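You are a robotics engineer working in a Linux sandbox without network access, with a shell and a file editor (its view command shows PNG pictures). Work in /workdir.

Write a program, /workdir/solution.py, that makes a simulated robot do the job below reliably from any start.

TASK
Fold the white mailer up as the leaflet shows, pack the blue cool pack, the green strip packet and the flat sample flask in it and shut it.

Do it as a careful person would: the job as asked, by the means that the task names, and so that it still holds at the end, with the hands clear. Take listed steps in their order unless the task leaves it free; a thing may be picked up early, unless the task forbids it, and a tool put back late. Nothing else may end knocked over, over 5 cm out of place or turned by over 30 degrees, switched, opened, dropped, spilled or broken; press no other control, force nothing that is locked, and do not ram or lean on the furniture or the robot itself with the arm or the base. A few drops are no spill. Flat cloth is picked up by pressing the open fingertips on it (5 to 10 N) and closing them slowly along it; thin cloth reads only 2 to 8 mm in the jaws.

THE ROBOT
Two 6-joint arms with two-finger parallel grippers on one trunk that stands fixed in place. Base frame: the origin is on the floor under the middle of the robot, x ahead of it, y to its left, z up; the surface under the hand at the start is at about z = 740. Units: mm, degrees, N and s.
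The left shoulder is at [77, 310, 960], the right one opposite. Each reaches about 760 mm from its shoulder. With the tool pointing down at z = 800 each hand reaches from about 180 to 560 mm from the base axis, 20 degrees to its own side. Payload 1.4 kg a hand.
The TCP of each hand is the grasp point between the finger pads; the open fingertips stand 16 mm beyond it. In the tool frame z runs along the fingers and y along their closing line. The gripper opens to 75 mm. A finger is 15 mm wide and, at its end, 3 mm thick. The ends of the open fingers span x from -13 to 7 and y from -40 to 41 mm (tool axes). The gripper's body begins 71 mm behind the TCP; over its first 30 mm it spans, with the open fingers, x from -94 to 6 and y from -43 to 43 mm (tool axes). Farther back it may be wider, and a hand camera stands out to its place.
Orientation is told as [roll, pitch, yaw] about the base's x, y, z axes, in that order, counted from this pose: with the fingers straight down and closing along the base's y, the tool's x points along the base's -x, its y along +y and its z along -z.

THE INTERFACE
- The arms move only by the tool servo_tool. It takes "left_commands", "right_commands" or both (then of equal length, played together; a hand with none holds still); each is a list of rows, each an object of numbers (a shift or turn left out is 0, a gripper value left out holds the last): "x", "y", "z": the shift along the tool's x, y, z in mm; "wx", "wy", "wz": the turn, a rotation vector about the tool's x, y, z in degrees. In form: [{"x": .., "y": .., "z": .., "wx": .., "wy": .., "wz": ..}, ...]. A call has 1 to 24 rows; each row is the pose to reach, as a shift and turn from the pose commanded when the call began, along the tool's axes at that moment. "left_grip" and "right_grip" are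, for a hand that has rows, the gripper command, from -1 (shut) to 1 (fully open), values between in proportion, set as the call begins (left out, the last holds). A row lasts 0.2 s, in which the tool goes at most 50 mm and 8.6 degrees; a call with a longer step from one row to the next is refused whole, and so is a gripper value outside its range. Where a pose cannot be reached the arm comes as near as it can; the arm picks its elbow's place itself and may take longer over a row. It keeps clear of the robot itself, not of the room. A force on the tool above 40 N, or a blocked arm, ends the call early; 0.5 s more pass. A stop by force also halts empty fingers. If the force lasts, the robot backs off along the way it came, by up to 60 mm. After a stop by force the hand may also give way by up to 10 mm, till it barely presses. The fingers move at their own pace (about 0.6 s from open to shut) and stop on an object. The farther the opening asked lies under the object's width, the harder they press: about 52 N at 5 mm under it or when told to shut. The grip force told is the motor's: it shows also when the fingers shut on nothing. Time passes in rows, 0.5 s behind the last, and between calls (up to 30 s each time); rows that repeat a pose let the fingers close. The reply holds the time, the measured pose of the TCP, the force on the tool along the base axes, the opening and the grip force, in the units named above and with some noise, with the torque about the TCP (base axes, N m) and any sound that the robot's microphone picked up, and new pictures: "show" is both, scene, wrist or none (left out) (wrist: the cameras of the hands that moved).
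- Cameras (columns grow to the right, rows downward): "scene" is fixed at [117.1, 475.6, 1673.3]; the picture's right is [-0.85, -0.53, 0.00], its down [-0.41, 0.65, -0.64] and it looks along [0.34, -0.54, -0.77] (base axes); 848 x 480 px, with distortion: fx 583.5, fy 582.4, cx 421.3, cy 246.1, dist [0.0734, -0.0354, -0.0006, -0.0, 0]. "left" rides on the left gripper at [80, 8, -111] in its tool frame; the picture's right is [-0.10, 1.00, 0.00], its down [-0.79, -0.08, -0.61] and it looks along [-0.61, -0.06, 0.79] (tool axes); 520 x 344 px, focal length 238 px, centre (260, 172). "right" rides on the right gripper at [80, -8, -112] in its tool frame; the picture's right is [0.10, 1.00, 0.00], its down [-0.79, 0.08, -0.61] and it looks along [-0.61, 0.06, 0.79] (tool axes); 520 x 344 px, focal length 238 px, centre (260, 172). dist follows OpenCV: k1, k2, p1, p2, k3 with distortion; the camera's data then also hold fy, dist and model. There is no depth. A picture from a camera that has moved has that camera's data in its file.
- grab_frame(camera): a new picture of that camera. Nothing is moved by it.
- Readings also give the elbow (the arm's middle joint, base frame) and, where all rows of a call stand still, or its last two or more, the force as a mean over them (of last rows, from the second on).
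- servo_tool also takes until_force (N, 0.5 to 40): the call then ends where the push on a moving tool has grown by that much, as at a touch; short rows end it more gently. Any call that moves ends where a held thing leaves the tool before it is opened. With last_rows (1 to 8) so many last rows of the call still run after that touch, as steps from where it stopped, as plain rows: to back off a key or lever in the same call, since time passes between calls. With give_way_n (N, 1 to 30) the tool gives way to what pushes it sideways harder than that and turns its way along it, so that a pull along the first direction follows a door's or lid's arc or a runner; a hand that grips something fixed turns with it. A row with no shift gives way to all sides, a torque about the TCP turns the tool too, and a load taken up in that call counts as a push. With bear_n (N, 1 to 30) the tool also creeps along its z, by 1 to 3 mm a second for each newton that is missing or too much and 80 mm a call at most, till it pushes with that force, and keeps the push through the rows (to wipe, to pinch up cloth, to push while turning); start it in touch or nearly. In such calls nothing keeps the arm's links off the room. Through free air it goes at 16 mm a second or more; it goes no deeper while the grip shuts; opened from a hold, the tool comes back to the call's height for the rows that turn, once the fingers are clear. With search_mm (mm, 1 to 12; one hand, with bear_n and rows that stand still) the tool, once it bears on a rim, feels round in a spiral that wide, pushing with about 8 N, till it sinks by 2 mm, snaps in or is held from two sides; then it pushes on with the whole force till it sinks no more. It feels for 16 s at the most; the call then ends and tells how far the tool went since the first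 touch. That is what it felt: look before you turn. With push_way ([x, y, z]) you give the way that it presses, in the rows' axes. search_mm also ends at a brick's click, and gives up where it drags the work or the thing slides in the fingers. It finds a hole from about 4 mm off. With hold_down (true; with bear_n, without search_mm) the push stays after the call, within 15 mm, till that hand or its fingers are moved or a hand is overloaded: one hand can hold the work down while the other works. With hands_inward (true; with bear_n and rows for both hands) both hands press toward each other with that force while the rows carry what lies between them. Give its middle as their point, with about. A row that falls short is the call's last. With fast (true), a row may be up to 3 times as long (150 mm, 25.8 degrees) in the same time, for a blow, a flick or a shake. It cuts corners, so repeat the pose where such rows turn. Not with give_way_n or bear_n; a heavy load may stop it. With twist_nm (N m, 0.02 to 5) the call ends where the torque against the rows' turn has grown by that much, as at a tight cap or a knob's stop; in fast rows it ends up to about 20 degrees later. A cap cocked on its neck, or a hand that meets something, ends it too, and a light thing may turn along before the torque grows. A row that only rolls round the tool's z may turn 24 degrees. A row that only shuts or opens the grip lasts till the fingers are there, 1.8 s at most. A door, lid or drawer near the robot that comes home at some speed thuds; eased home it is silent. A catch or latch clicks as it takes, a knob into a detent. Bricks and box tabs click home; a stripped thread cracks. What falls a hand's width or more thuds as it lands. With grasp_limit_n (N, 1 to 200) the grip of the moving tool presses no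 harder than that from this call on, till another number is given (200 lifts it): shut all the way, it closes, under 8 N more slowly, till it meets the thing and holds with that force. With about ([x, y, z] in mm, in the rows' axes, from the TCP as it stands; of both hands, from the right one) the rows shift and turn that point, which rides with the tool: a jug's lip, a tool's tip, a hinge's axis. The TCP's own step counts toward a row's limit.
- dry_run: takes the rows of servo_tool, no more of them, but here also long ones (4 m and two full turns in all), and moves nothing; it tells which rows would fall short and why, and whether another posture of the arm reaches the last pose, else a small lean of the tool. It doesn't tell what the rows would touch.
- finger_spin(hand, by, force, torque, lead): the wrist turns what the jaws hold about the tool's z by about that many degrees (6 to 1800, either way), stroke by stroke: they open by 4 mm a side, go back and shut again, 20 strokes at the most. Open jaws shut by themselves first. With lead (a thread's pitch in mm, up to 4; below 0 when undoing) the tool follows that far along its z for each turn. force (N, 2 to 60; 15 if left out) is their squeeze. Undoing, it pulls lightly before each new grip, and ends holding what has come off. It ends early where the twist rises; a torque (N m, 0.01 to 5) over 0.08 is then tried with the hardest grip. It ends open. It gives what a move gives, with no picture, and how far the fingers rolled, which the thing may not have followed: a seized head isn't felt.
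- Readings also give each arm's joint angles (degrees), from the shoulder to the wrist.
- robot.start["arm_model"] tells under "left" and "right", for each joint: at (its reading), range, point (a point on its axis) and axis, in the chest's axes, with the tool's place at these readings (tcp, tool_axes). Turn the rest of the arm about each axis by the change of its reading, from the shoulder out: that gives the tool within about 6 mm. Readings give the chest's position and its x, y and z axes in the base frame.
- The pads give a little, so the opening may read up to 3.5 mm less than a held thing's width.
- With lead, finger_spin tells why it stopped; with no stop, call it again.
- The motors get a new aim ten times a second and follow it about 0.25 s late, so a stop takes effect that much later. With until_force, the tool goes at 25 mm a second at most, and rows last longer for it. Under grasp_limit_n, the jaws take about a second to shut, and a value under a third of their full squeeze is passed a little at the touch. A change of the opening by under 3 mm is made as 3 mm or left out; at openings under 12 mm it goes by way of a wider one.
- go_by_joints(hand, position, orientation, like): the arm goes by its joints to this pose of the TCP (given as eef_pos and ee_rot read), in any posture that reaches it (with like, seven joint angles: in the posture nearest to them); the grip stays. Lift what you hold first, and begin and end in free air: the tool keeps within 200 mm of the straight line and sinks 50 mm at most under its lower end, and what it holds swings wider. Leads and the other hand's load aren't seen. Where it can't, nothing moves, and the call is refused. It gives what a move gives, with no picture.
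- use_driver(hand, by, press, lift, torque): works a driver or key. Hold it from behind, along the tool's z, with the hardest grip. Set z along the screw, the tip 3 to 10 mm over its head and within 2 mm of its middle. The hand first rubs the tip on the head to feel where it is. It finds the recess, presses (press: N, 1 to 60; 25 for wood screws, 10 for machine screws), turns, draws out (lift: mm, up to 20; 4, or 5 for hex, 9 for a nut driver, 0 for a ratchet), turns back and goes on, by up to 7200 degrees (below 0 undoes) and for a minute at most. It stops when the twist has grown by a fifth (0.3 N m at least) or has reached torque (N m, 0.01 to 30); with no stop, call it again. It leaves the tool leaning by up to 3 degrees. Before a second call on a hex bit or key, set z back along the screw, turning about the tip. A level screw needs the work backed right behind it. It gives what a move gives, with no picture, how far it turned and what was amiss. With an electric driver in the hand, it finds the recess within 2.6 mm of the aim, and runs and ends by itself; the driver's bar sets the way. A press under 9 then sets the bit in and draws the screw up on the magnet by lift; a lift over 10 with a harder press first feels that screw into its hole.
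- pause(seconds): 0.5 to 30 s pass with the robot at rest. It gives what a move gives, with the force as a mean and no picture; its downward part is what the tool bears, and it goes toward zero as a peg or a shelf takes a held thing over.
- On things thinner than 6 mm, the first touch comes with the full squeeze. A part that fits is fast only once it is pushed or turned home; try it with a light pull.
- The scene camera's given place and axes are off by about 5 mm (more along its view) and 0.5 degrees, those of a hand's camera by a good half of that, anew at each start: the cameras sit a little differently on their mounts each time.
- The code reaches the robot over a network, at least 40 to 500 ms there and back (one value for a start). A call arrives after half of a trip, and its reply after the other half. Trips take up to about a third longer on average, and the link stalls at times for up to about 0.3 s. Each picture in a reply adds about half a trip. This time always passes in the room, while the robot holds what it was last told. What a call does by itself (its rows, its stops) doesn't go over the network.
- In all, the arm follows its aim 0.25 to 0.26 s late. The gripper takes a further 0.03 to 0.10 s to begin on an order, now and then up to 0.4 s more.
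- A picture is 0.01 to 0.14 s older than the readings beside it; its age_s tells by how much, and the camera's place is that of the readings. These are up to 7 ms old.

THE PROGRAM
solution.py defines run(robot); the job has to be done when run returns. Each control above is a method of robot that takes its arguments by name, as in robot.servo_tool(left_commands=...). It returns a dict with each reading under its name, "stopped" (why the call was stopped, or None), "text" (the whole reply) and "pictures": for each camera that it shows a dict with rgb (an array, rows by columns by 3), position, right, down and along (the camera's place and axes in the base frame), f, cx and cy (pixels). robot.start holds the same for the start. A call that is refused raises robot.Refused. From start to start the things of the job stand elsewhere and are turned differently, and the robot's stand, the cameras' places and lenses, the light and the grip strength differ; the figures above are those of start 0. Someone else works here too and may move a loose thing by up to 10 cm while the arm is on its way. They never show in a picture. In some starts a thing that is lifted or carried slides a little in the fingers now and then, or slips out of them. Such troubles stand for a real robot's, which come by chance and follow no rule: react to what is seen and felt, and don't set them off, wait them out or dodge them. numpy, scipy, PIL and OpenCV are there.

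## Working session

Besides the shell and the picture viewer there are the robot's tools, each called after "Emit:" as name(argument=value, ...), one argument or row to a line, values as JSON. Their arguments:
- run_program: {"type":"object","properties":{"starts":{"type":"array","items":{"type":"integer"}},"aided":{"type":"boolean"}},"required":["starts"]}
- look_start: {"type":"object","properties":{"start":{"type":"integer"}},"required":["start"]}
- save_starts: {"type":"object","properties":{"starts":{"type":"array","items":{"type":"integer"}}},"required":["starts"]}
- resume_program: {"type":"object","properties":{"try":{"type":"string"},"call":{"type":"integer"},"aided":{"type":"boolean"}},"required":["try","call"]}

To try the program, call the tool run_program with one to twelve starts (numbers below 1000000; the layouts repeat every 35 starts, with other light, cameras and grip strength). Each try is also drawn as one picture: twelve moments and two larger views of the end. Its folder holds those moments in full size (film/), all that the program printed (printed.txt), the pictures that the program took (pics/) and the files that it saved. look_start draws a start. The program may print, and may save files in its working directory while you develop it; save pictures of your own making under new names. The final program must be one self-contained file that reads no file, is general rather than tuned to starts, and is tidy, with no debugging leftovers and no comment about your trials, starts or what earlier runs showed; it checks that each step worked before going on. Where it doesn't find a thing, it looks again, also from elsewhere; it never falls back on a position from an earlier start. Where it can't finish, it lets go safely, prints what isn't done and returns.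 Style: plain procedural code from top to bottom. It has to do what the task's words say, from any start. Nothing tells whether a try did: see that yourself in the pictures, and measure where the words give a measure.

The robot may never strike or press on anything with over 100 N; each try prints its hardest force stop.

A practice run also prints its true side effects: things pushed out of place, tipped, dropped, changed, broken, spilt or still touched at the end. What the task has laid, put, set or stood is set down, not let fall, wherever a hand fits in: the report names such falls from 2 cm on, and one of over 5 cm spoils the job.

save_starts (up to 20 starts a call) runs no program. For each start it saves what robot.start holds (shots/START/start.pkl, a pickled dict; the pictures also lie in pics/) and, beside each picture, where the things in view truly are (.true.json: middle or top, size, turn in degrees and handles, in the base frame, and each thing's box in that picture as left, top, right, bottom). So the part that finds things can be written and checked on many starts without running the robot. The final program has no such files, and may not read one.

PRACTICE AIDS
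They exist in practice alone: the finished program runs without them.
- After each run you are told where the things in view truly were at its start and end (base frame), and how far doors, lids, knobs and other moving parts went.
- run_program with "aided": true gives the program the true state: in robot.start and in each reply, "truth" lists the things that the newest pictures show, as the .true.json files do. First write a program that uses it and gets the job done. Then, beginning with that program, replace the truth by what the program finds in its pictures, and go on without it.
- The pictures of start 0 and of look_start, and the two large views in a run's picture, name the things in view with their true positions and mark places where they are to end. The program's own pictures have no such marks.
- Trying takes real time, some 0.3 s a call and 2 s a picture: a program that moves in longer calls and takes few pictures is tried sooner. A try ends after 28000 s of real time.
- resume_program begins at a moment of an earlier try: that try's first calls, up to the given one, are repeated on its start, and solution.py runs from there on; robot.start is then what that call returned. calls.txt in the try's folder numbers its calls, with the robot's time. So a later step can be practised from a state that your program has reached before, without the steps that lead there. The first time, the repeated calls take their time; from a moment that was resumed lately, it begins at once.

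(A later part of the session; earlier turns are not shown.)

```bash
cd /workdir; ls -la . dev runs; cat dev/main.py
```

```text
.:
total 36
drwxr-xr-x  7 agent agent 4096 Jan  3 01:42 .
drwxr-xr-x 22 root  root  4096 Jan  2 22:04 ..
drwxr-xr-x  3 agent agent 4096 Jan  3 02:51 dev
drwxr-xr-x  2 agent agent 4096 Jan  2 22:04 pics
drwxr-xr-x 12 agent agent 4096 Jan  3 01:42 runs
drwxr-xr-x 37 agent agent 4096 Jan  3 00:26 shots
-rw-r--r--  1 agent agent  701 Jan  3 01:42 solution.py
drwxr-xr-x  3 agent agent 4096 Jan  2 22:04 start0

dev:
total 15512
drwxr-xr-x 3 agent agent    4096 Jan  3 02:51 .
drwxr-xr-x 7 agent agent    4096 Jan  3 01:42 ..
drwxr-xr-x 2 agent agent    4096 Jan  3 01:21 __pycache__
-rw-r--r-- 1 agent agent     558 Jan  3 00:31 blank.py
-rw-r--r-- 1 agent agent    2678 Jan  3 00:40 calib.py
-rw-r--r-- 1 agent agent    1079 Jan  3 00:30 cam.py
-rw-r--r-- 1 agent agent     757 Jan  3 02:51 d1.py
-rw-r--r-- 1 agent agent   48997 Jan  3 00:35 e1.pkl
-rw-r--r-- 1 agent agent     719 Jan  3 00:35 e1.py
-rw-r--r-- 1 agent agent    1499 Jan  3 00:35 e2.py
-rw-r--r-- 1 agent agent     599 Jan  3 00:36 e3.py
-rw-r--r-- 1 agent agent    1051 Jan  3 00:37 e4.py
-rw-r--r-- 1 agent agent     638 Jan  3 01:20 e5.py
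-rw-r--r-- 1 agent agent    3577 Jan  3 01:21 ex.py
-rw-r--r-- 1 agent agent    2092 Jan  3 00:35 fit.py
-rw-r--r-- 1 agent agent    4194 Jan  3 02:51 geo.py
-rw-r--r-- 1 agent agent     814 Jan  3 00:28 k0.py
-rw-r--r-- 1 agent agent    4003 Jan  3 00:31 lib.py
-rw-r--r-- 1 agent agent 3784964 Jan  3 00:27 m0.png
-rw-r--r-- 1 agent agent 3888228 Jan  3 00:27 m1.png
-rw-r--r-- 1 agent agent 3496660 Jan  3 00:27 m2.png
-rw-r--r-- 1 agent agent   10814 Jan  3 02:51 main.py
-rw-r--r-- 1 agent agent     742 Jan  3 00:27 mont.py
-rw-r--r-- 1 agent agent     311 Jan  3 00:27 tr.py
-rw-r--r-- 1 agent agent 3537589 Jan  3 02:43 z.png
-rw-r--r-- 1 agent agent 1020699 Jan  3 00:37 z2.png

runs:
total 48
drwxr-xr-x 12 agent agent 4096 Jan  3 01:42 .
drwxr-xr-x  7 agent agent 4096 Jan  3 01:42 ..
drwxr-xr-x  4 agent agent 4096 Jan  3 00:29 003_start27
drwxr-xr-x  4 agent agent 4096 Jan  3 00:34 004_start21
drwxr-xr-x  4 agent agent 4096 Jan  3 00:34 004_start27
drwxr-xr-x  4 agent agent 4096 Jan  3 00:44 005_start27
drwxr-xr-x  5 agent agent 4096 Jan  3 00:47 006_start27
drwxr-xr-x  5 agent agent 4096 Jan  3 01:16 007_start27
drwxr-xr-x  5 agent agent 4096 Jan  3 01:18 008_start27
drwxr-xr-x  5 agent agent 4096 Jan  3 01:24 009_start27
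drwxr-xr-x  5 agent agent 4096 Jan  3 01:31 010_start27
drwxr-xr-x  5 agent agent 4096 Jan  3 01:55 011_start27
"""Fold the white mailer, pack the cool pack, the strip packet and the flask in it, and shut it."""
from collections import namedtuple
from types import SimpleNamespace

import cv2
import numpy as np
from scipy.spatial.transform import Rotation

TABLE = 740.0
LEFT, RIGHT = -1, 1
NAME = {LEFT: "left", RIGHT: "right"}
S = SimpleNamespace()


class Failed(Exception):
    pass


# ---------------------------------------------------------------- geometry

def vec(*v):
    return np.array(v, float)


def unit(v):
    v = np.array(v, float)
    return v / np.linalg.norm(v)


def sin(a):
    return np.sin(np.radians(a))


def cos(a):
    return np.cos(np.radians(a))


def atan(y, x):
    return np.degrees(np.arctan2(y, x))


def wrap(a):
    return (a + 180) % 360 - 180


def turn(v):
    """Rotation matrix of a rotation vector in degrees."""
    return cv2.Rodrigues(np.radians(np.array(v, float)))[0]


def turn_of(R):
    return np.degrees(Rotation.from_matrix(R).as_rotvec())


def rx(a):
    return turn((a, 0, 0))


def ry(a):
    return turn((0, a, 0))


def rz(a):
    return turn((0, 0, a))


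def attitude(along, camera):
    """Tool axes with the fingers pointing along one direction and the camera's side facing another."""
    z = unit(along)
    x = unit(vec(*camera) - z * (z @ vec(*camera)))
    return np.c_[x, np.cross(z, x), z]


def leaning(heading, lean, roll=0):
    """Fingers that point down and by `lean` toward `heading`; with no roll the camera trails."""
    return rz(heading) @ ry(-lean) @ rz(roll) @ DOWN


DOWN = np.diag([-1.0, 1.0, -1.0])

# ---------------------------------------------------------------- the arms

LOW = vec(-148, -88, 2, -88, 2, -118)
HIGH = vec(173, 118, 175, 88, 178, 118)
STIFFNESS = vec(60, 68, 60, 12, 11.3, 9)  # N m per radian
FRICTION = vec(.3, .5, .5, .4, .4, .3)  # degrees by which a joint trails its command
FLANGE = np.array([[0, 0, 1.0], [0, 1, 0], [-1, 0, 0]])
TIP = vec(0, 0, 16)


def shoulder(hand):
    return vec(60, -300 * hand, 960)


def chain(hand, q):
    """The tool's place and axes, and a point and the axis of each joint."""
    R = rz(hand * q[0])
    p0 = shoulder(hand)
    p1 = p0 + R @ vec(20, 0, 0)
    axes = [vec(0, 0, hand)] + [R[:, 1]] * 3
    R = R @ ry(q[1])
    p2 = p1 + R @ vec(0, 0, 264)
    R = R @ ry(q[2] - 90)
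    p3 = p2 + R @ vec(245, 0, 60)
    R = R @ ry(q[3])
    p4 = p3 + R @ vec(74, 0, 0)
    axes.append(-hand * R[:, 2])
    R = R @ rz(-hand * (q[4] - 90))
    axes.append(hand * R[:, 0])
    R = R @ rx(hand * q[5])
    return p4 + R @ vec(166.3, 0, -44), R @ FLANGE, np.array([p0, p1, p2, p3, p4, p4]), np.array(axes)


def joints(hand, p, R):
    """Joint angles for a tool pose, and how many degrees they keep from their limits."""
    w = p - R @ vec(44, 0, 166.3) - shoulder(hand)
    azimuth = atan(w[1], w[0])
    M = rz(-azimuth) @ R @ FLANGE.T
    swing = np.degrees(np.arcsin(np.clip(M[1, 0], -1, 1)))
    pitch = wrap(atan(-M[2, 0], M[0, 0]) - 90) + 90
    N = (ry(pitch) @ rz(swing)).T @ M
    u, v = np.hypot(w[0], w[1]) - 20 - 74 * cos(pitch), w[2] + 74 * sin(pitch)
    span, upper, fore = np.hypot(u, v), 264, np.hypot(245, 60)
    bend = np.degrees(np.arccos(np.clip((span ** 2 - upper ** 2 - fore ** 2) / (2 * upper * fore), -1, 1)))
    lift = atan(u, v) - atan(fore * sin(bend), upper + fore * cos(bend))
    elbow = bend + atan(60, 245)
    q = vec(hand * azimuth, lift, elbow, pitch - lift - elbow + 90, 90 - hand * swing, hand * atan(N[2, 1], N[1, 1]))
    return q, min((q - LOW).min(), (HIGH - q).min(), (upper + fore - span) / 2)


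def read_pose(hand):
    R = Rotation.from_euler("xyz", S.reply[NAME[hand] + "_ee_rot"], degrees=True).as_matrix() @ DOWN
    return vec(*S.reply[NAME[hand] + "_eef_pos"]), R


def read_joints(hand):
    return joints(hand, *read_pose(hand))[0]


def joint_error(hand):
    """True minus read joint angles: the joints' offsets and the first joint's play."""
    return S.offset[hand] + vec(S.play[hand] * S.slack[hand], 0, 0, 0, 0, 0)


def true_pose(hand):
    return chain(hand, read_joints(hand) + joint_error(hand))[:2]


def width(hand):
    return S.reply[NAME[hand] + "_width"]


# A waypoint: where a point of the tool is to be, the tool's axes, the force that it is to exert,
# that point in tool axes, and the longest step of a row on the way there.
Way = namedtuple("Way", "at R force point step")


def way(at, R, force=(0, 0, 0), point=TIP, step=45):
    return Way(vec(*at), R, vec(*force), vec(*point), step)


def box_way(at, R, force=(0, 0, 0), point=TIP, step=45):
    """The same, given in the mailer's frame."""
    M = rz(S.box[2])
    return way(from_box(at), M @ R, M @ vec(*force), point, step)


def from_box(at):
    return vec(S.box[0], S.box[1], TABLE) + rz(S.box[2]) @ vec(*at)


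def to_box(at):
    return rz(-S.box[2]) @ (at - vec(S.box[0], S.box[1], TABLE))


def point_now(hand, point=TIP):
    p, R = true_pose(hand)
    return p + R @ vec(*point)


def way_joints(hand, w):
    return joints(hand, w.at - w.R @ w.point, w.R)


def between(a, b, n):
    start = a.at + a.R @ (b.point - a.point)
    spin = turn_of(a.R.T @ b.R)
    return [Way(start + (b.at - start) * t, a.R @ turn(spin * t), a.force + (b.force - a.force) * t, b.point, b.step)
            for t in np.arange(1, n + 1) / n]


def rows_between(a, b):
    far = np.linalg.norm(b.at - a.at - a.R @ (b.point - a.point)) + 3 * np.linalg.norm(b.force - a.force)
    spin = np.linalg.norm(turn_of(a.R.T @ b.R))
    return between(a, b, max(1, int(np.ceil(max(far / b.step, spin / (15 if b.step >= 30 else 8)) - .01))))


def command_for(hand, w):
    """The pose to command so that the soft, rubbing, miscalibrated arm gets to a waypoint with its force."""
    q = way_joints(hand, w)[0]
    points, axes = chain(hand, q)[2:]
    give = np.degrees(np.cross(axes, (w.at - points) / 1000) @ w.force / STIFFNESS)
    S.drift[hand] = np.clip(S.drift[hand] + (q - S.last_joints[hand]) / .4, -1, 1)
    S.last_joints[hand] = q
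    S.slack[hand] = np.clip(-S.drift[hand][0] - give[0] / .15, -1, 1)
    q = q + give + FRICTION * S.drift[hand] - joint_error(hand)
    if w.force.any():
        q[2] = max(q[2], 20)
    return chain(hand, np.clip(q, np.maximum(LOW + 1, (-200, -200, 18, -200, -200, -200)), HIGH - 1))[:2]


def move(ways, grips=None, dwell=0, **options):
    """Takes each hand through its waypoints, all hands together; grips are openings in mm."""
    paths = {}
    for hand, hand_ways in ways.items():
        paths[hand] = []
        for w in hand_ways:
            for row in rows_between(S.aim[hand], w):
                paths[hand].append(command_for(hand, row))
            S.aim[hand] = w
    for hand in grips or {}:
        paths.setdefault(hand, [])
    count = max(1, max(len(path) for path in paths.values()) + dwell)
    for hand, path in paths.items():
        path += [path[-1] if path else S.command[hand]] * (count - len(path))
    for first in range(0, count, 24):
        call, fast = dict(options), False
        for hand, path in paths.items():
            p0, R0 = S.command[hand]
            rows = []
            for p, R in path[first:first + 24]:
                fast |= np.linalg.norm(p - S.command[hand][0]) > 48
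                fast |= np.linalg.norm(turn_of(S.command[hand][1].T @ R)) > 8.4
                rows.append(dict(zip(("x", "y", "z", "wx", "wy", "wz"), map(float, (*R0.T @ (p - p0), *turn_of(R0.T @ R))))))
                S.command[hand] = p, R
            call[NAME[hand] + "_commands"] = rows
            if hand in (grips or {}):
                call[NAME[hand] + "_grip"] = float(np.clip(grips[hand] / 37.5 - 1, -1, 1))
        if fast:
            call["fast"] = True
        S.reply = S.robot.servo_tool(**call)
        S.heard += S.reply["text"]
        if S.reply["stopped"]:
            for hand in paths:
                take_pose_as_aim(hand)
            return False
    return True


def take_pose_as_aim(hand):
    S.command[hand] = read_pose(hand)
    S.last_joints[hand] = read_joints(hand) + joint_error(hand)
    S.aim[hand] = way(point_now(hand), true_pose(hand)[1])


def begin(robot):
    S.robot, S.reply, S.heard = robot, robot.start, ""
    S.offset = {hand: np.zeros(6) for hand in NAME}
    S.drift = {hand: np.zeros(6) for hand in NAME}
    S.play = {hand: 0.0 for hand in NAME}
    S.slack = {hand: 0.0 for hand in NAME}
    S.command, S.aim, S.last_joints = {}, {}, {}
    S.folds = {name: 0.0 for name in PANELS if name != "base"}
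    for hand in NAME:
        take_pose_as_aim(hand)


# ---------------------------------------------------------------- the mailer
# Its frame: the origin under the middle of the base, x to its right, y toward the lid.

CARD = 2.6
Panel = namedtuple("Panel", "parent hinge axis outline")


def mirrored(half):
    return np.array(half + [(-x, y) for x, y in half[::-1] if x], float)


PANELS = {
    "base": Panel(None, (0, 0), (1, 0), mirrored([(98.2, 54), (98.2, -54)])),
    "front": Panel("base", (0, -54), (-1, 0), mirrored([(96, -54), (96, -117), (10, -117), (7, -110), (0, -107)])),
    "back": Panel("base", (0, 54), (1, 0), mirrored([(96, 117), (96, 54)])),
    "lid": Panel("back", (0, 117), (1, 0), mirrored([(88.4, 221.5), (88.4, 117)])),
    "flap": Panel("lid", (0, 221.5), (1, 0),
                  mirrored([(62, 277.5), (70, 276), (77, 271.5), (81.5, 265), (83, 257), (83, 221.5)])),
}
for side in NAME:
    ear = np.array([(95, 114.5), (120, 113), (144, 99), (144, 60), (141, 57), (95, 57)])
    for name, parent, x, outline in (
            ("front ear", "front", 95, ear[::-1] * (1, -1)),
            ("back ear", "back", 95, ear),
            ("outer", "base", 98.2, [(98.2, 55.3), (162, 55.3), (162, -55.3), (98.2, -55.3)]),
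            ("top", ("outer", side), 161.2, [(161.2, 52), (168.2, 52), (168.2, -52), (161.2, -52)]),
            ("inner", ("top", side), 168.2, [(168.2, 51.8), (227.5, 49), (227.5, -49), (168.2, -51.8)]),
            ("wing", "lid", 87, [(87, 215.8), (140.5, 196), (140.5, 164), (132, 151), (122, 139), (110, 128.5),
                                 (98, 121.5), (87, 119)])):
        PANELS[name, side] = Panel(parent, (side * x, 0), (0, -side), (np.array(outline) * (side, 1))[::side])


def panel_frames(folds):
    """For each panel, the turn and shift that take a point of the flat blank to its folded place."""
    frames = {"base": (np.eye(3), np.zeros(3))}
    for name, panel in PANELS.items():
        if panel.parent:
            R, p = frames[panel.parent]
            hinge, fold = vec(*panel.hinge, CARD / 2), turn(vec(*panel.axis, 0) * folds.get(name, 0))
            frames[name] = R @ fold, p + R @ (hinge - fold @ hinge)
    return frames


def on_panel(name, x, y, folds, above=0):
    R, p = panel_frames(folds)[name]
    return R @ vec(x, y, CARD / 2 + above) + p
```

```bash
cd /workdir; cat solution.py; for f in dev/geo.py dev/d1.py dev/ex.py dev/fit.py dev/calib.py dev/cam.py dev/blank.py dev/tr.py dev/mont.py; do echo "#### $f"; cat $f; done
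```

```text
import sys,os
sys.path.insert(0,'/workdir/dev')
from ex import *
def run(robot):
    b=X(robot,('010',43))
    def lean(a,x=(0,-1,0)): return T((sind(a),0,-cosd(a)),x)
    R=lean(30); tip=(0,0,16)
    def arc(a,r=48): return (-168-r*cosd(a),0,1+r*sind(a))
    b.mv('left',[((-200,0,42),R)],tip,step=10)
    for a,wait in ((140,0),(140,60),(160,0),(180,0),(200,20)):
        b.mv('left',[(arc(min(k,180)),R,(2*sind(k),0,2*cosd(k)-(0 if k<=180 else k-180))) for k in range(70,a+1,10)],tip,step=10,hold=2)
        while wait>0: b.rb.pause(seconds=min(wait,30)); b.n+=1; wait-=30
        b.mv('left',[b_ for b_ in [(arc(k),R) for k in range(min(a,180),59,-10)]],tip,step=10,hold=2)
    b.ang('', 'scene')
#### dev/geo.py
from main import *
from scipy.spatial import cKDTree
np.set_printoptions(precision=1,suppress=True,linewidth=170)
def boxpts(lo,hi,d=7):
    g=[np.linspace(a,b,max(2,int((b-a)/d)+1)) for a,b in zip(lo,hi)]
    P=np.stack(np.meshgrid(*g,indexing='ij'),-1).reshape(-1,3)
    return P[(np.isclose(P,lo)|np.isclose(P,hi)).any(1)]
def cyl(a,b,r,d=9):
    a,b=vec(*a),vec(*b); z=unit(b-a); x=unit(np.cross(z,(.3,.5,.8))); y=np.cross(z,x)
    return np.array([a+(b-a)*t+r*(x*cos(k)+y*sin(k)) for t in np.linspace(0,1,int(np.linalg.norm(b-a)/d)+2) for k in np.arange(0,360,20)])
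def finger(s,w):
    P=[]
    for z in np.r_[np.arange(16,-50,-3),-51,-56,-60]:
        xf=np.interp(-z,[-16,-8,28,42,50,60],[-8,-14,-45,-70,-94,-94]); t=np.interp(-z,[-16,12,52],[2,5.6,23])
        for x in np.linspace(7,xf,int((7-xf)/4)+2):
            for y in ((0,t) if xf<x<7 and z>-59 else np.linspace(0,t,int(t/4)+2)): P.append((x,s*(w/2+y),z))
    return np.array(P)
_H={}
def toolpts(w):
    w=round(w)
    if w not in _H: _H[w]={'f+':finger(1,w),'f-':finger(-1,w),'body':np.r_[boxpts((-88,-43,-101),(8,43,-60)),cyl((-44,0,-100),(-44,0,-195),31),boxpts((-95,-22,-125),(-75,22,-95))],
      'cam':np.r_[boxpts((-14,-6,-128),(78,6,-116)),boxpts((70,-22,-138),(104,22,-104))]}
    return _H[w]
def handpts(hand,w,opening):
    p=w.at-w.R@w.point; q,m=joints(hand,p,w.R); _,_,pts,ax=chain(hand,q)
    D={k:v@w.R.T+p for k,v in toolpts(opening).items()}
    up=-hand*ax[4]
    D['wrist']=np.r_[cyl(pts[4]+up*30,pts[4]+up*85,32),cyl(pts[3]-ax[3]*35,pts[3]+ax[3]*35,35)]
    D['arm']=np.r_[cyl(pts[2],pts[3],36,15),cyl(pts[1],pts[2],36,20)]
    return D,q,m
def polydist(P,poly):
    a=poly; e=np.roll(poly,-1,0)-a; d=P[:,None,:2]-a
    t=np.clip((d*e).sum(-1)/(e*e).sum(-1),0,1); dd=np.linalg.norm(d-t[...,None]*e,axis=-1).min(1)
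    c=((a[:,1]>P[:,None,1])!=(a[:,1]+e[:,1]>P[:,None,1]))&(d[...,0]<e[:,0]*d[...,1]/(e[:,1]+1e-12))
    return np.where(c.sum(1)%2==1,0,dd)
def nm(k): return k if isinstance(k,str) else 'LR'[k[1]>0]+k[0].replace(' ','')
def check(hands,folds,tag='',near=12,quiet=False):
    """hands: {hand:(way,opening)}"""
    F=panel_frames(folds); out=tag; clouds={}; worst=99
    for h,(w,o) in hands.items():
        D,q,m=handpts(h,w,o); clouds[h]=np.concatenate(list(D.values())); worst=min(worst,m)
        out+=f' | {"LR"[h>0]} m={m:.0f}'+(f' q={np.round(q).astype(int)}' if m<6 else '')
        for part,P in D.items():
            if P[:,2].min()-TABLE<near and part[0]!='f': out+=f' {part}/table={P[:,2].min()-TABLE:.0f}'
            if part!='arm':
                d=np.linalg.norm(np.maximum(0,np.c_[P[:,0]-125,np.abs(P[:,2]-895)-22]),axis=1).min()
                if d<25: out+=f' {part}/plank={d:.0f}'
            B=(P-vec(S.box[0],S.box[1],TABLE))@rz(S.box[2])
            for k,(R,p) in F.items():
                L=(B-p)@R; L=L[np.abs(L[:,2]-1.3)<near+2]
                if not len(L) or (part[0]=='f' and abs(R[2,2]-1)<1e-3 and abs(p[2])<.1): continue
                d=np.hypot(polydist(L,PANELS[k].outline),np.maximum(0,np.abs(L[:,2]-1.3)-1.3)).min()
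                if d<near: out+=f' {part}/{nm(k)}={d:.0f}'
    if len(clouds)==2:
        d=cKDTree(clouds[1]).query(clouds[-1])[0].min(); out+=f' | hands={d:.0f}'
    if not quiet: print(out)
    return worst
def draw(hands,folds,views=((0,90),(0,15)),size=330,scale=.62,centre=(0,20,60)):
    ims=[]; F=panel_frames(folds)
    for az,el in views:
        V=np.array([[cos(az),sin(az),0],[-sin(az)*sin(el),cos(az)*sin(el),cos(el)],[sin(az)*cos(el),-cos(az)*cos(el),sin(el)]])
        im=np.full((size,size,3),255,np.uint8); pr=lambda P:(((P-vec(*centre))@V.T)[:,:2]*(scale,-scale)+size/2).astype(np.int32)
        for h,(w,o) in hands.items():
            for part,P in handpts(h,w,o)[0].items():
                col={'f':(0,0,200) if h<0 else (200,0,0),'c':(0,160,0)}.get(part[0],(170,170,170))
                for u,v in pr((P-vec(S.box[0],S.box[1],TABLE))@rz(S.box[2])):
                    if 0<=u<size and 0<=v<size: im[v,u]=col
        for k,(R,p) in F.items():
            o=PANELS[k].outline; cv2.polylines(im,[pr(np.c_[o,np.full(len(o),1.3)]@R.T+p)],True,(0,0,0),1)
        ims.append(im)
    return np.concatenate(ims,0)
#### dev/d1.py
from geo import *
# pose W: first lift of the back wall + sweep
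def lift(th):
    return box_way(on_panel('back',-120,205,{'back':th}),leaning(-75,5,90+0))
def sweep(th):
    n=vec(0,-sin(th),cos(th)); r=vec(0,cos(th),sin(th))
    beta=np.interp(th,[30,90,160],[-20,15,35]); dn=np.interp(th,[30,90,160],[10,30,10])
    z=vec(1,0,0)*cos(beta)*cos(dn)+n*sin(beta)-r*sin(dn)
    return box_way(on_panel('back',-55,240,{'back':th},-4),attitude(z,-r))
for xc in (350,440):
  for yaw in (-60,-45,-30):
    S.box=vec(xc,-20,yaw)
    print(xc,yaw,'lift',[round(way_joints(-1,box_way(on_panel('back',-120,205,{'back':th}),leaning(-75,5,r)))[1]) for r in (90,-90) for th in (0,30,60)],
      'sweep',[round(way_joints(-1,sweep(th))[1]) for th in (30,60,90,120,160)])
#### dev/ex.py
from calib import *
ORDER=['front wall','back wall','lid','tuck flap']+[s+' '+n for s in('left','right') for n in('front ear','back ear','outer wall','wall top','inner wall','lid wing')]
SHORT=['F','B','Lid','Tk']+[s+n for s in 'lr' for n in('fe','be','O','T','I','W')]
class X(B):
    def __init__(s,robot,res=None):
        s.f=open('log.txt','w'); s.rb=robot; s.log=[]
        if res:
            import glob
            s.__dict__.update(pickle.load(open(glob.glob(f'/workdir/runs/{res[0]}*')[0]+f'/st/{res[1]}.pkl','rb')))
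        else:
            B.__init__(s,robot); s.dq={h:np.zeros(6) for h in SG}; s.mt={h:np.zeros(3) for h in SG}; s.upd(s.r)
        os.makedirs('st',exist_ok=True)
    def p(s,*a):
        print(*a,file=s.f,flush=True)
        d={k:v for k,v in s.__dict__.items() if k not in('f','rb','log')}; d['r']={k:v for k,v in s.r.items() if k!='pictures'}
        pickle.dump(d,open(f'st/{s.n}.pkl','wb'))
    def upd(s,r):
        T={t['name']:t for t in r.get('truth') or []}
        m=T.get('white mailer')
        if m: s.org=A(m['centre'][0],m['centre'][1],740); s.yaw=m['yaw']; s.m=m
        return T
    def ang(s,tag='',cam='scene'):
        r=s.rb.grab_frame(camera=cam); s.n+=1; T=s.upd(r)
        s.p(f'[{s.n}] ANG {tag}',s.m['centre'],s.m['yaw'],'tilt',s.m['tilt'],' '.join(f"{k}={T['white mailer '+n]['now']:.0f}" for k,n in zip(SHORT,ORDER) if 'white mailer '+n in T and abs(T['white mailer '+n]['now'])>.5))
    def true(s,h):
        p,R=pose(s.r,h); p,R=fk(h,ik(h,p,R)[0]+s.dq[h]); return p,R
    def look(s,h,cal=False):
        r=s.rb.grab_frame(camera=h); s.n+=1; s.upd(r); c=r['pictures'][h]; p,R=pose(s.r,h)
        if cal: s.mt[h]=mount(c,p,R)[0]+A(1,0,-2.5)
        cp=R.T@(c['position']-p)+s.mt[h]; cR=R.T@camR(c); pt,Rt=s.true(h)
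        c2=dict(c,position=pt+Rt@cp,right=Rt@cR[:,0],down=Rt@cR[:,1],along=Rt@cR[:,2])
        x,(Rc,pc),k,e,uv,ok=fitcam(c2,s.org,s.yaw)
        Rt=Rc@cR.T; pt2=pc-Rt@cp; s.dq[h]=ik(h,pt2,Rt)[0]-ik(h,p,R)[0]
        s.p(f'[{s.n}] look',h,k,'%.2f'%e,'shift',pt2-pt,'dq',s.dq[h],'mt',s.mt[h])
    def toB(s,P,R,tip=(0,0,16)):
        M=rz(s.yaw); return s.org+M@(A(*P)-R@A(*tip)),M@R
    def cmdof(s,h,pr,F=None,tip=None):
        q,m=ik(h,*pr)
        if F is not None:
            _,_,pts,ax=fk(h,q,True); at=pr[0]+pr[1]@A(*tip)
            q=q+np.degrees((np.cross(ax,(at-pts)/1000)@(rz(s.yaw)@A(*F)))/A(60,68,60,12,11.3,9))
        q=q-s.dq[h]
        if m<1: s.p('LIMIT',h,q,m)
        return fk(h,q)
    def tip(s,h,tip=(0,0,16)):
        p,R=s.true(h); return rz(s.yaw).T@(p+R@A(*tip)-s.org)
    def mv(s,h,way,tip=(0,0,16),grip=None,step=30,hold=0,**kw):
        path=[];a=s.cmd[h]
        for P,R,*F in way:
            t=s.cmdof(h,s.toB(P,R,tip),F[0] if F else None,tip); path+=s.line(a,t,step); a=t
        s.play({h:path+[a]*hold},None if grip is None else {h:grip},**kw)
        if s.r['stopped']: s.cmd[h]=pose(s.r,h); s.p('  stopped:',s.r['stopped'])
        snd=[l for l in s.r['text'].split('\n') if 'sound' in l or 'heard' in l]
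        s.p(f'[{s.n}] {h} aim',A(*P),'tip',s.tip(h,tip),'F',rz(s.yaw).T@A(*s.r[h+'_ft_force']),'w',s.r[h+'_width'],*snd,s.angs(s.r))
    def angs(s,r):
        T={t['name']:t for t in r.get('truth') or []}
        return '| '+' '.join(f"{k}={T['white mailer '+n]['now']:.0f}" for k,n in zip(SHORT,ORDER) if 'white mailer '+n in T and abs(T['white mailer '+n]['now'])>.5)
def T(z,x):
    z=unit(z); x=np.array(x,float); x=unit(x-z*(x@z)); return np.c_[x,np.cross(z,x),z]
def sind(a): return np.sin(np.radians(a))
def cosd(a): return np.cos(np.radians(a))
#### dev/fit.py
from lib import *; from cam import *; from blank import OUT
from scipy.ndimage import map_coordinates
def samples(poly,step=5,closed=True):
    P=[];N=[]
    for a,b in zip(poly,np.roll(poly,-1,0)):
        L=np.linalg.norm(b-a); n=int(L/step+.5)
        if L<4.5: continue
        for t in (np.arange(n)+.5)/n: P.append(a+(b-a)*t); N.append(A(-(b-a)[1],(b-a)[0])/L)
    return np.array(P),np.array(N)
OP,ON=samples(OUT)
def edges(img,uv,n,w):
    s=np.arange(-w-3,w+3.01,.5); X=uv[:,None,:]+n[:,None,:]*s[None,:,None]
    v=np.stack([map_coordinates(img[...,k],[X[...,1],X[...,0]],order=1,mode='nearest') for k in range(3)],-1)
    b=v[...,2]; g=(b[:,:-2]-b[:,2:])[:,5:-5]
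    ins=v[:,:-12]; out=v[:,12:]
    ok=(ins[...,2]>.8*ins[...,0])&(ins[...,2]>90)&(out[...,0]>1.25*out[...,2])&(out[...,0]>45)
    g=g*ok; sc=g*np.exp(-.5*(s[6:-6]/w)**2); k=np.argmax(sc,1); i=np.arange(len(k)); k=np.clip(k,1,g.shape[1]-2)
    a,c,d=g[i,k-1],g[i,k],g[i,k+1]; off=np.clip((a-d)/(2*(a-2*c+d)-1e-6),-1,1)
    H,W=img.shape[:2]
    return s[6:-6][k]+off*.5,(c>12)&(uv[:,0]>3)&(uv[:,0]<W-4)&(uv[:,1]>3)&(uv[:,1]<H-4)
def fitcam(c,org,yaw,x0=None):
    img=cv2.GaussianBlur(c['rgb'].astype(np.float32),(0,0),.6)
    P=np.c_[OP,np.zeros(len(OP))]@rz(yaw).T+A(org[0],org[1],742.3); N=np.c_[ON,np.zeros(len(OP))]@rz(yaw).T
    Rc=camR(c); piv=c['position']+Rc[:,2]*120
    def cam(x): r=rv(x[3:]); return r@Rc,piv+r@(c['position']-piv)+x[:3]
    f=lambda x,Q: proj(c,Q,*cam(x))
    x=np.zeros(6) if x0 is None else x0.copy()
    for w in (25,25,18,12,8,5,3,2,2):
        uv=f(x,P); T=f(x,P+np.cross(A(0,0,1),N)*.5)-uv; n=np.c_[T[:,1],-T[:,0]]; n/=np.linalg.norm(n,axis=1)[:,None]+1e-9
        n*=np.sign(((f(x,P+N*.5)-uv)*n).sum(1))[:,None]
        d,ok=edges(img,uv,n,w)
        J=np.stack([((f(x+e*.01,P)-uv)*n).sum(1)/.01 for e in np.eye(6)],1)[ok]; d=d[ok]; dx=np.zeros(6)
        for it in range(6):
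            wt=1/(1+((d-J@dx)/max(w/4,.5))**2)**2
            dx=np.linalg.solve(J.T@(J*wt[:,None])+np.eye(6)*.05,J.T@(wt*d)-.05*x)
        x=x+dx
    return x,cam(x),ok.sum(),np.median(abs(d-J@dx)),uv,ok
#### dev/calib.py
from fit import *
FING=np.array([(6,37.6,16),(6,39.3,16),(6.8,43.1,-11.6),(6.8,60.3,-51.5)])
def mount(c,p,R,width=75.):
    """true place of the camera in the tool frame, from the outline of the open fingers"""
    g=cv2.GaussianBlur(c['rgb'].astype(np.float32).mean(2),(0,0),.6)
    cR=R.T@camR(c); cp=R.T@(c['position']-p); P=[];T=[]
    for s in (1,-1):
        F=FING+A(0,(width-75)/2,0)
        for a,b,n in ((F[0],F[1],1),(F[1],F[2],12),(F[2],F[3],16)):
            for t in (np.arange(n)+1)/(n+1): P.append((a+(b-a)*t)*A(1,s,1)); T.append(unit(b-a)*A(1,s,1)*s)
    P=np.array(P);T=np.array(T); x=np.zeros(3); f=lambda x,Q: proj(c,Q,cR,cp+x)
    # coarse: both tips are the topmost dark spots near their nominal places
    tips=np.array([(6,s*(width/2+.9),16) for s in (1,-1)]); uv=[]
    for u,v in f(x,tips).astype(int):
        w=g[v-14:v+22,u-14:u+15]; dark=w<(np.percentile(w,10)+np.percentile(w,90))/2
        n,lab=cv2.connectedComponents(dark.astype(np.uint8)); k=np.bincount(lab[-1][lab[-1]>0]).argmax()
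        yy,xx=np.nonzero(lab==k); uv.append((u-14+xx[yy<=yy.min()+1].mean(),v-14+yy.min()-.5))
    for it in range(3):
        J=np.stack([(f(x+e*.01,tips)-f(x,tips)).ravel()/.01 for e in np.eye(3)],1)
        x=x+np.linalg.solve(J.T@J+np.eye(3)*.02,J.T@(np.array(uv)-f(x,tips)).ravel()-.02*x)
    x0=x.copy()
    for w in (5,3,2):
        uv=f(x,P); t=f(x,P+T*.1)-uv; n=np.c_[t[:,1],-t[:,0]]; n/=np.linalg.norm(n,axis=1)[:,None]
        s=np.arange(-w-.5,w+.51,.25); X=uv[:,None]+n[:,None]*s[None,:,None]
        v=map_coordinates(g,[X[...,1],X[...,0]],order=1); gr=np.maximum(v[:,4:]-v[:,:-4],0)
        wt=np.maximum(gr-.6*gr.max(1,keepdims=True),0)+1e-9; d=(wt*s[2:-2]).sum(1)/wt.sum(1); ok=gr.max(1)>8
        J=np.stack([((f(x+e*.01,P)-uv)*n).sum(1)/.01 for e in np.eye(3)],1); dx=np.zeros(3)
        for it in range(5):
            q=ok/(1+((d-J@dx)/.7)**2)*np.where(abs(P[:,2]-16)<.01,6,1)
            dx=np.linalg.solve(J.T@(J*q[:,None])+np.eye(3)*.05,J.T@(q*d)+.05*(x0-x))
        x=x+dx
    return x,x0,np.where(ok,d-J@dx,np.nan)
if __name__=='__main__':
    from tr import *
    np.set_printoptions(precision=2)
    for st in (27,21):
        L=pickle.load(open(f'../runs/004_start{st}/log.pkl','rb'))
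        for hh in SG:
            X=[mount(c,*pose(s,h)) for n,h,c,s in L if h==hh]
            print(st,hh,np.median([x[0] for x in X],0),np.std([x[0] for x in X],0),np.median([x[1] for x in X],0),np.std([x[1] for x in X],0))
            print(np.round(np.nanmedian([x[2] for x in X],0),1)[::2])
    for h in SG:
        X=np.array([mount(start(i)['pictures'][h],*pose(start(i),h))[0] for i in range(35)]); print(h,np.median(X,0),np.std(X,0))
#### dev/cam.py
import numpy as np, cv2, json
def loadpic(path):
    c=json.load(open(path.replace('.png','.json'))); c={k:(np.array(v) if isinstance(v,list) else v) for k,v in c.items()}
    c['rgb']=cv2.imread(path)[:,:,::-1].copy(); return c
def camR(c):
    R=np.c_[c['right'],c['down'],c['along']]; u,_,v=np.linalg.svd(R); return u@v
def proj(c,P,R=None,p=None):
    R=camR(c) if R is None else R; p=c['position'] if p is None else p
    q=(np.asarray(P,float)-p)@R; z=np.maximum(q[...,2],1e-3); x=q[...,0]/z; y=q[...,1]/z
    if 'dist' in c:
        k1,k2,p1,p2,k3=c['dist']; r=np.minimum(x*x+y*y,1.5); g=1+k1*r+k2*r*r+k3*r**3
        x,y=x*g+2*p1*x*y+p2*(r+2*x*x),y*g+p1*(r+2*y*y)+2*p2*x*y
    return np.stack([c['f']*x+c['cx'],c.get('fy',c['f'])*y+c['cy']],-1)
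def rect(c,org,yaw,xr,yr,s=3,z=742.5):
    X,Y=np.meshgrid(np.arange(xr[0],xr[1],1/s),np.arange(yr[1],yr[0],-1/s)); a=np.radians(yaw)
    P=np.stack([org[0]+X*np.cos(a)-Y*np.sin(a),org[1]+X*np.sin(a)+Y*np.cos(a),X*0+z],-1)
    uv=proj(c,P).astype(np.float32)
    return cv2.remap(c['rgb'],uv[...,0],uv[...,1],cv2.INTER_CUBIC)
#### dev/blank.py
import numpy as np
HALF=[(0,277.5),(62,277.5),(70,276),(77,271.5),(81.5,265),(83,257),(83,221.5),(88.4,221.5),(88.4,215.3),(140.5,196),(140.5,164),(132,151),(122,139),(110,128.5),(98,121.5),(90,119.5),(96,117),(96,114.5),(120,113),(144,99),(144,60),(141,56),(162,55.3),(162,52),(227.5,49),(227.5,38),(231,36),(231,21),(227.5,19),(227.5,-19),(231,-21),(231,-36),(227.5,-38),(227.5,-49),(162,-52),(162,-55.3),(141,-56),(144,-60),(144,-99),(120,-113),(96,-114.5),(96,-117),(10,-117),(7,-110),(0,-107)]
OUT=np.array(HALF+[(-x,y) for x,y in HALF[-2:0:-1]],float)
#### dev/tr.py
import json,pickle,numpy as np
def truth(i):
    T={}
    for c in ('scene','left','right'):
        for t in json.load(open(f'/workdir/shots/{i}/pics/000_{c}.true.json'))['things']:
            T.setdefault(t['name'],t)
    return T
def start(i): return pickle.load(open(f'/workdir/shots/{i}/start.pkl','rb'))
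#### dev/mont.py
import sys, cv2, numpy as np
def mont(files, cols, out, scale=1.0, labels=None, crop=None):
    ims=[]
    for i,f in enumerate(files):
        im=cv2.imread(f) if isinstance(f,str) else f.copy()
        if crop: im=im[crop[1]:crop[3],crop[0]:crop[2]]
        im=cv2.resize(im,None,fx=scale,fy=scale,interpolation=cv2.INTER_AREA if scale<1 else cv2.INTER_CUBIC)
        if labels: cv2.putText(im,str(labels[i]),(4,18),0,0.6,(0,0,255),2)
        ims.append(im)
    h=max(i.shape[0] for i in ims); w=max(i.shape[1] for i in ims)
    rows=(len(ims)+cols-1)//cols
    M=np.zeros((rows*h,cols*w,3),np.uint8)
    for i,im in enumerate(ims):
        M[(i//cols)*h:(i//cols)*h+im.shape[0],(i%cols)*w:(i%cols)*w+im.shape[1]]=im
    cv2.imwrite(out,M)
```

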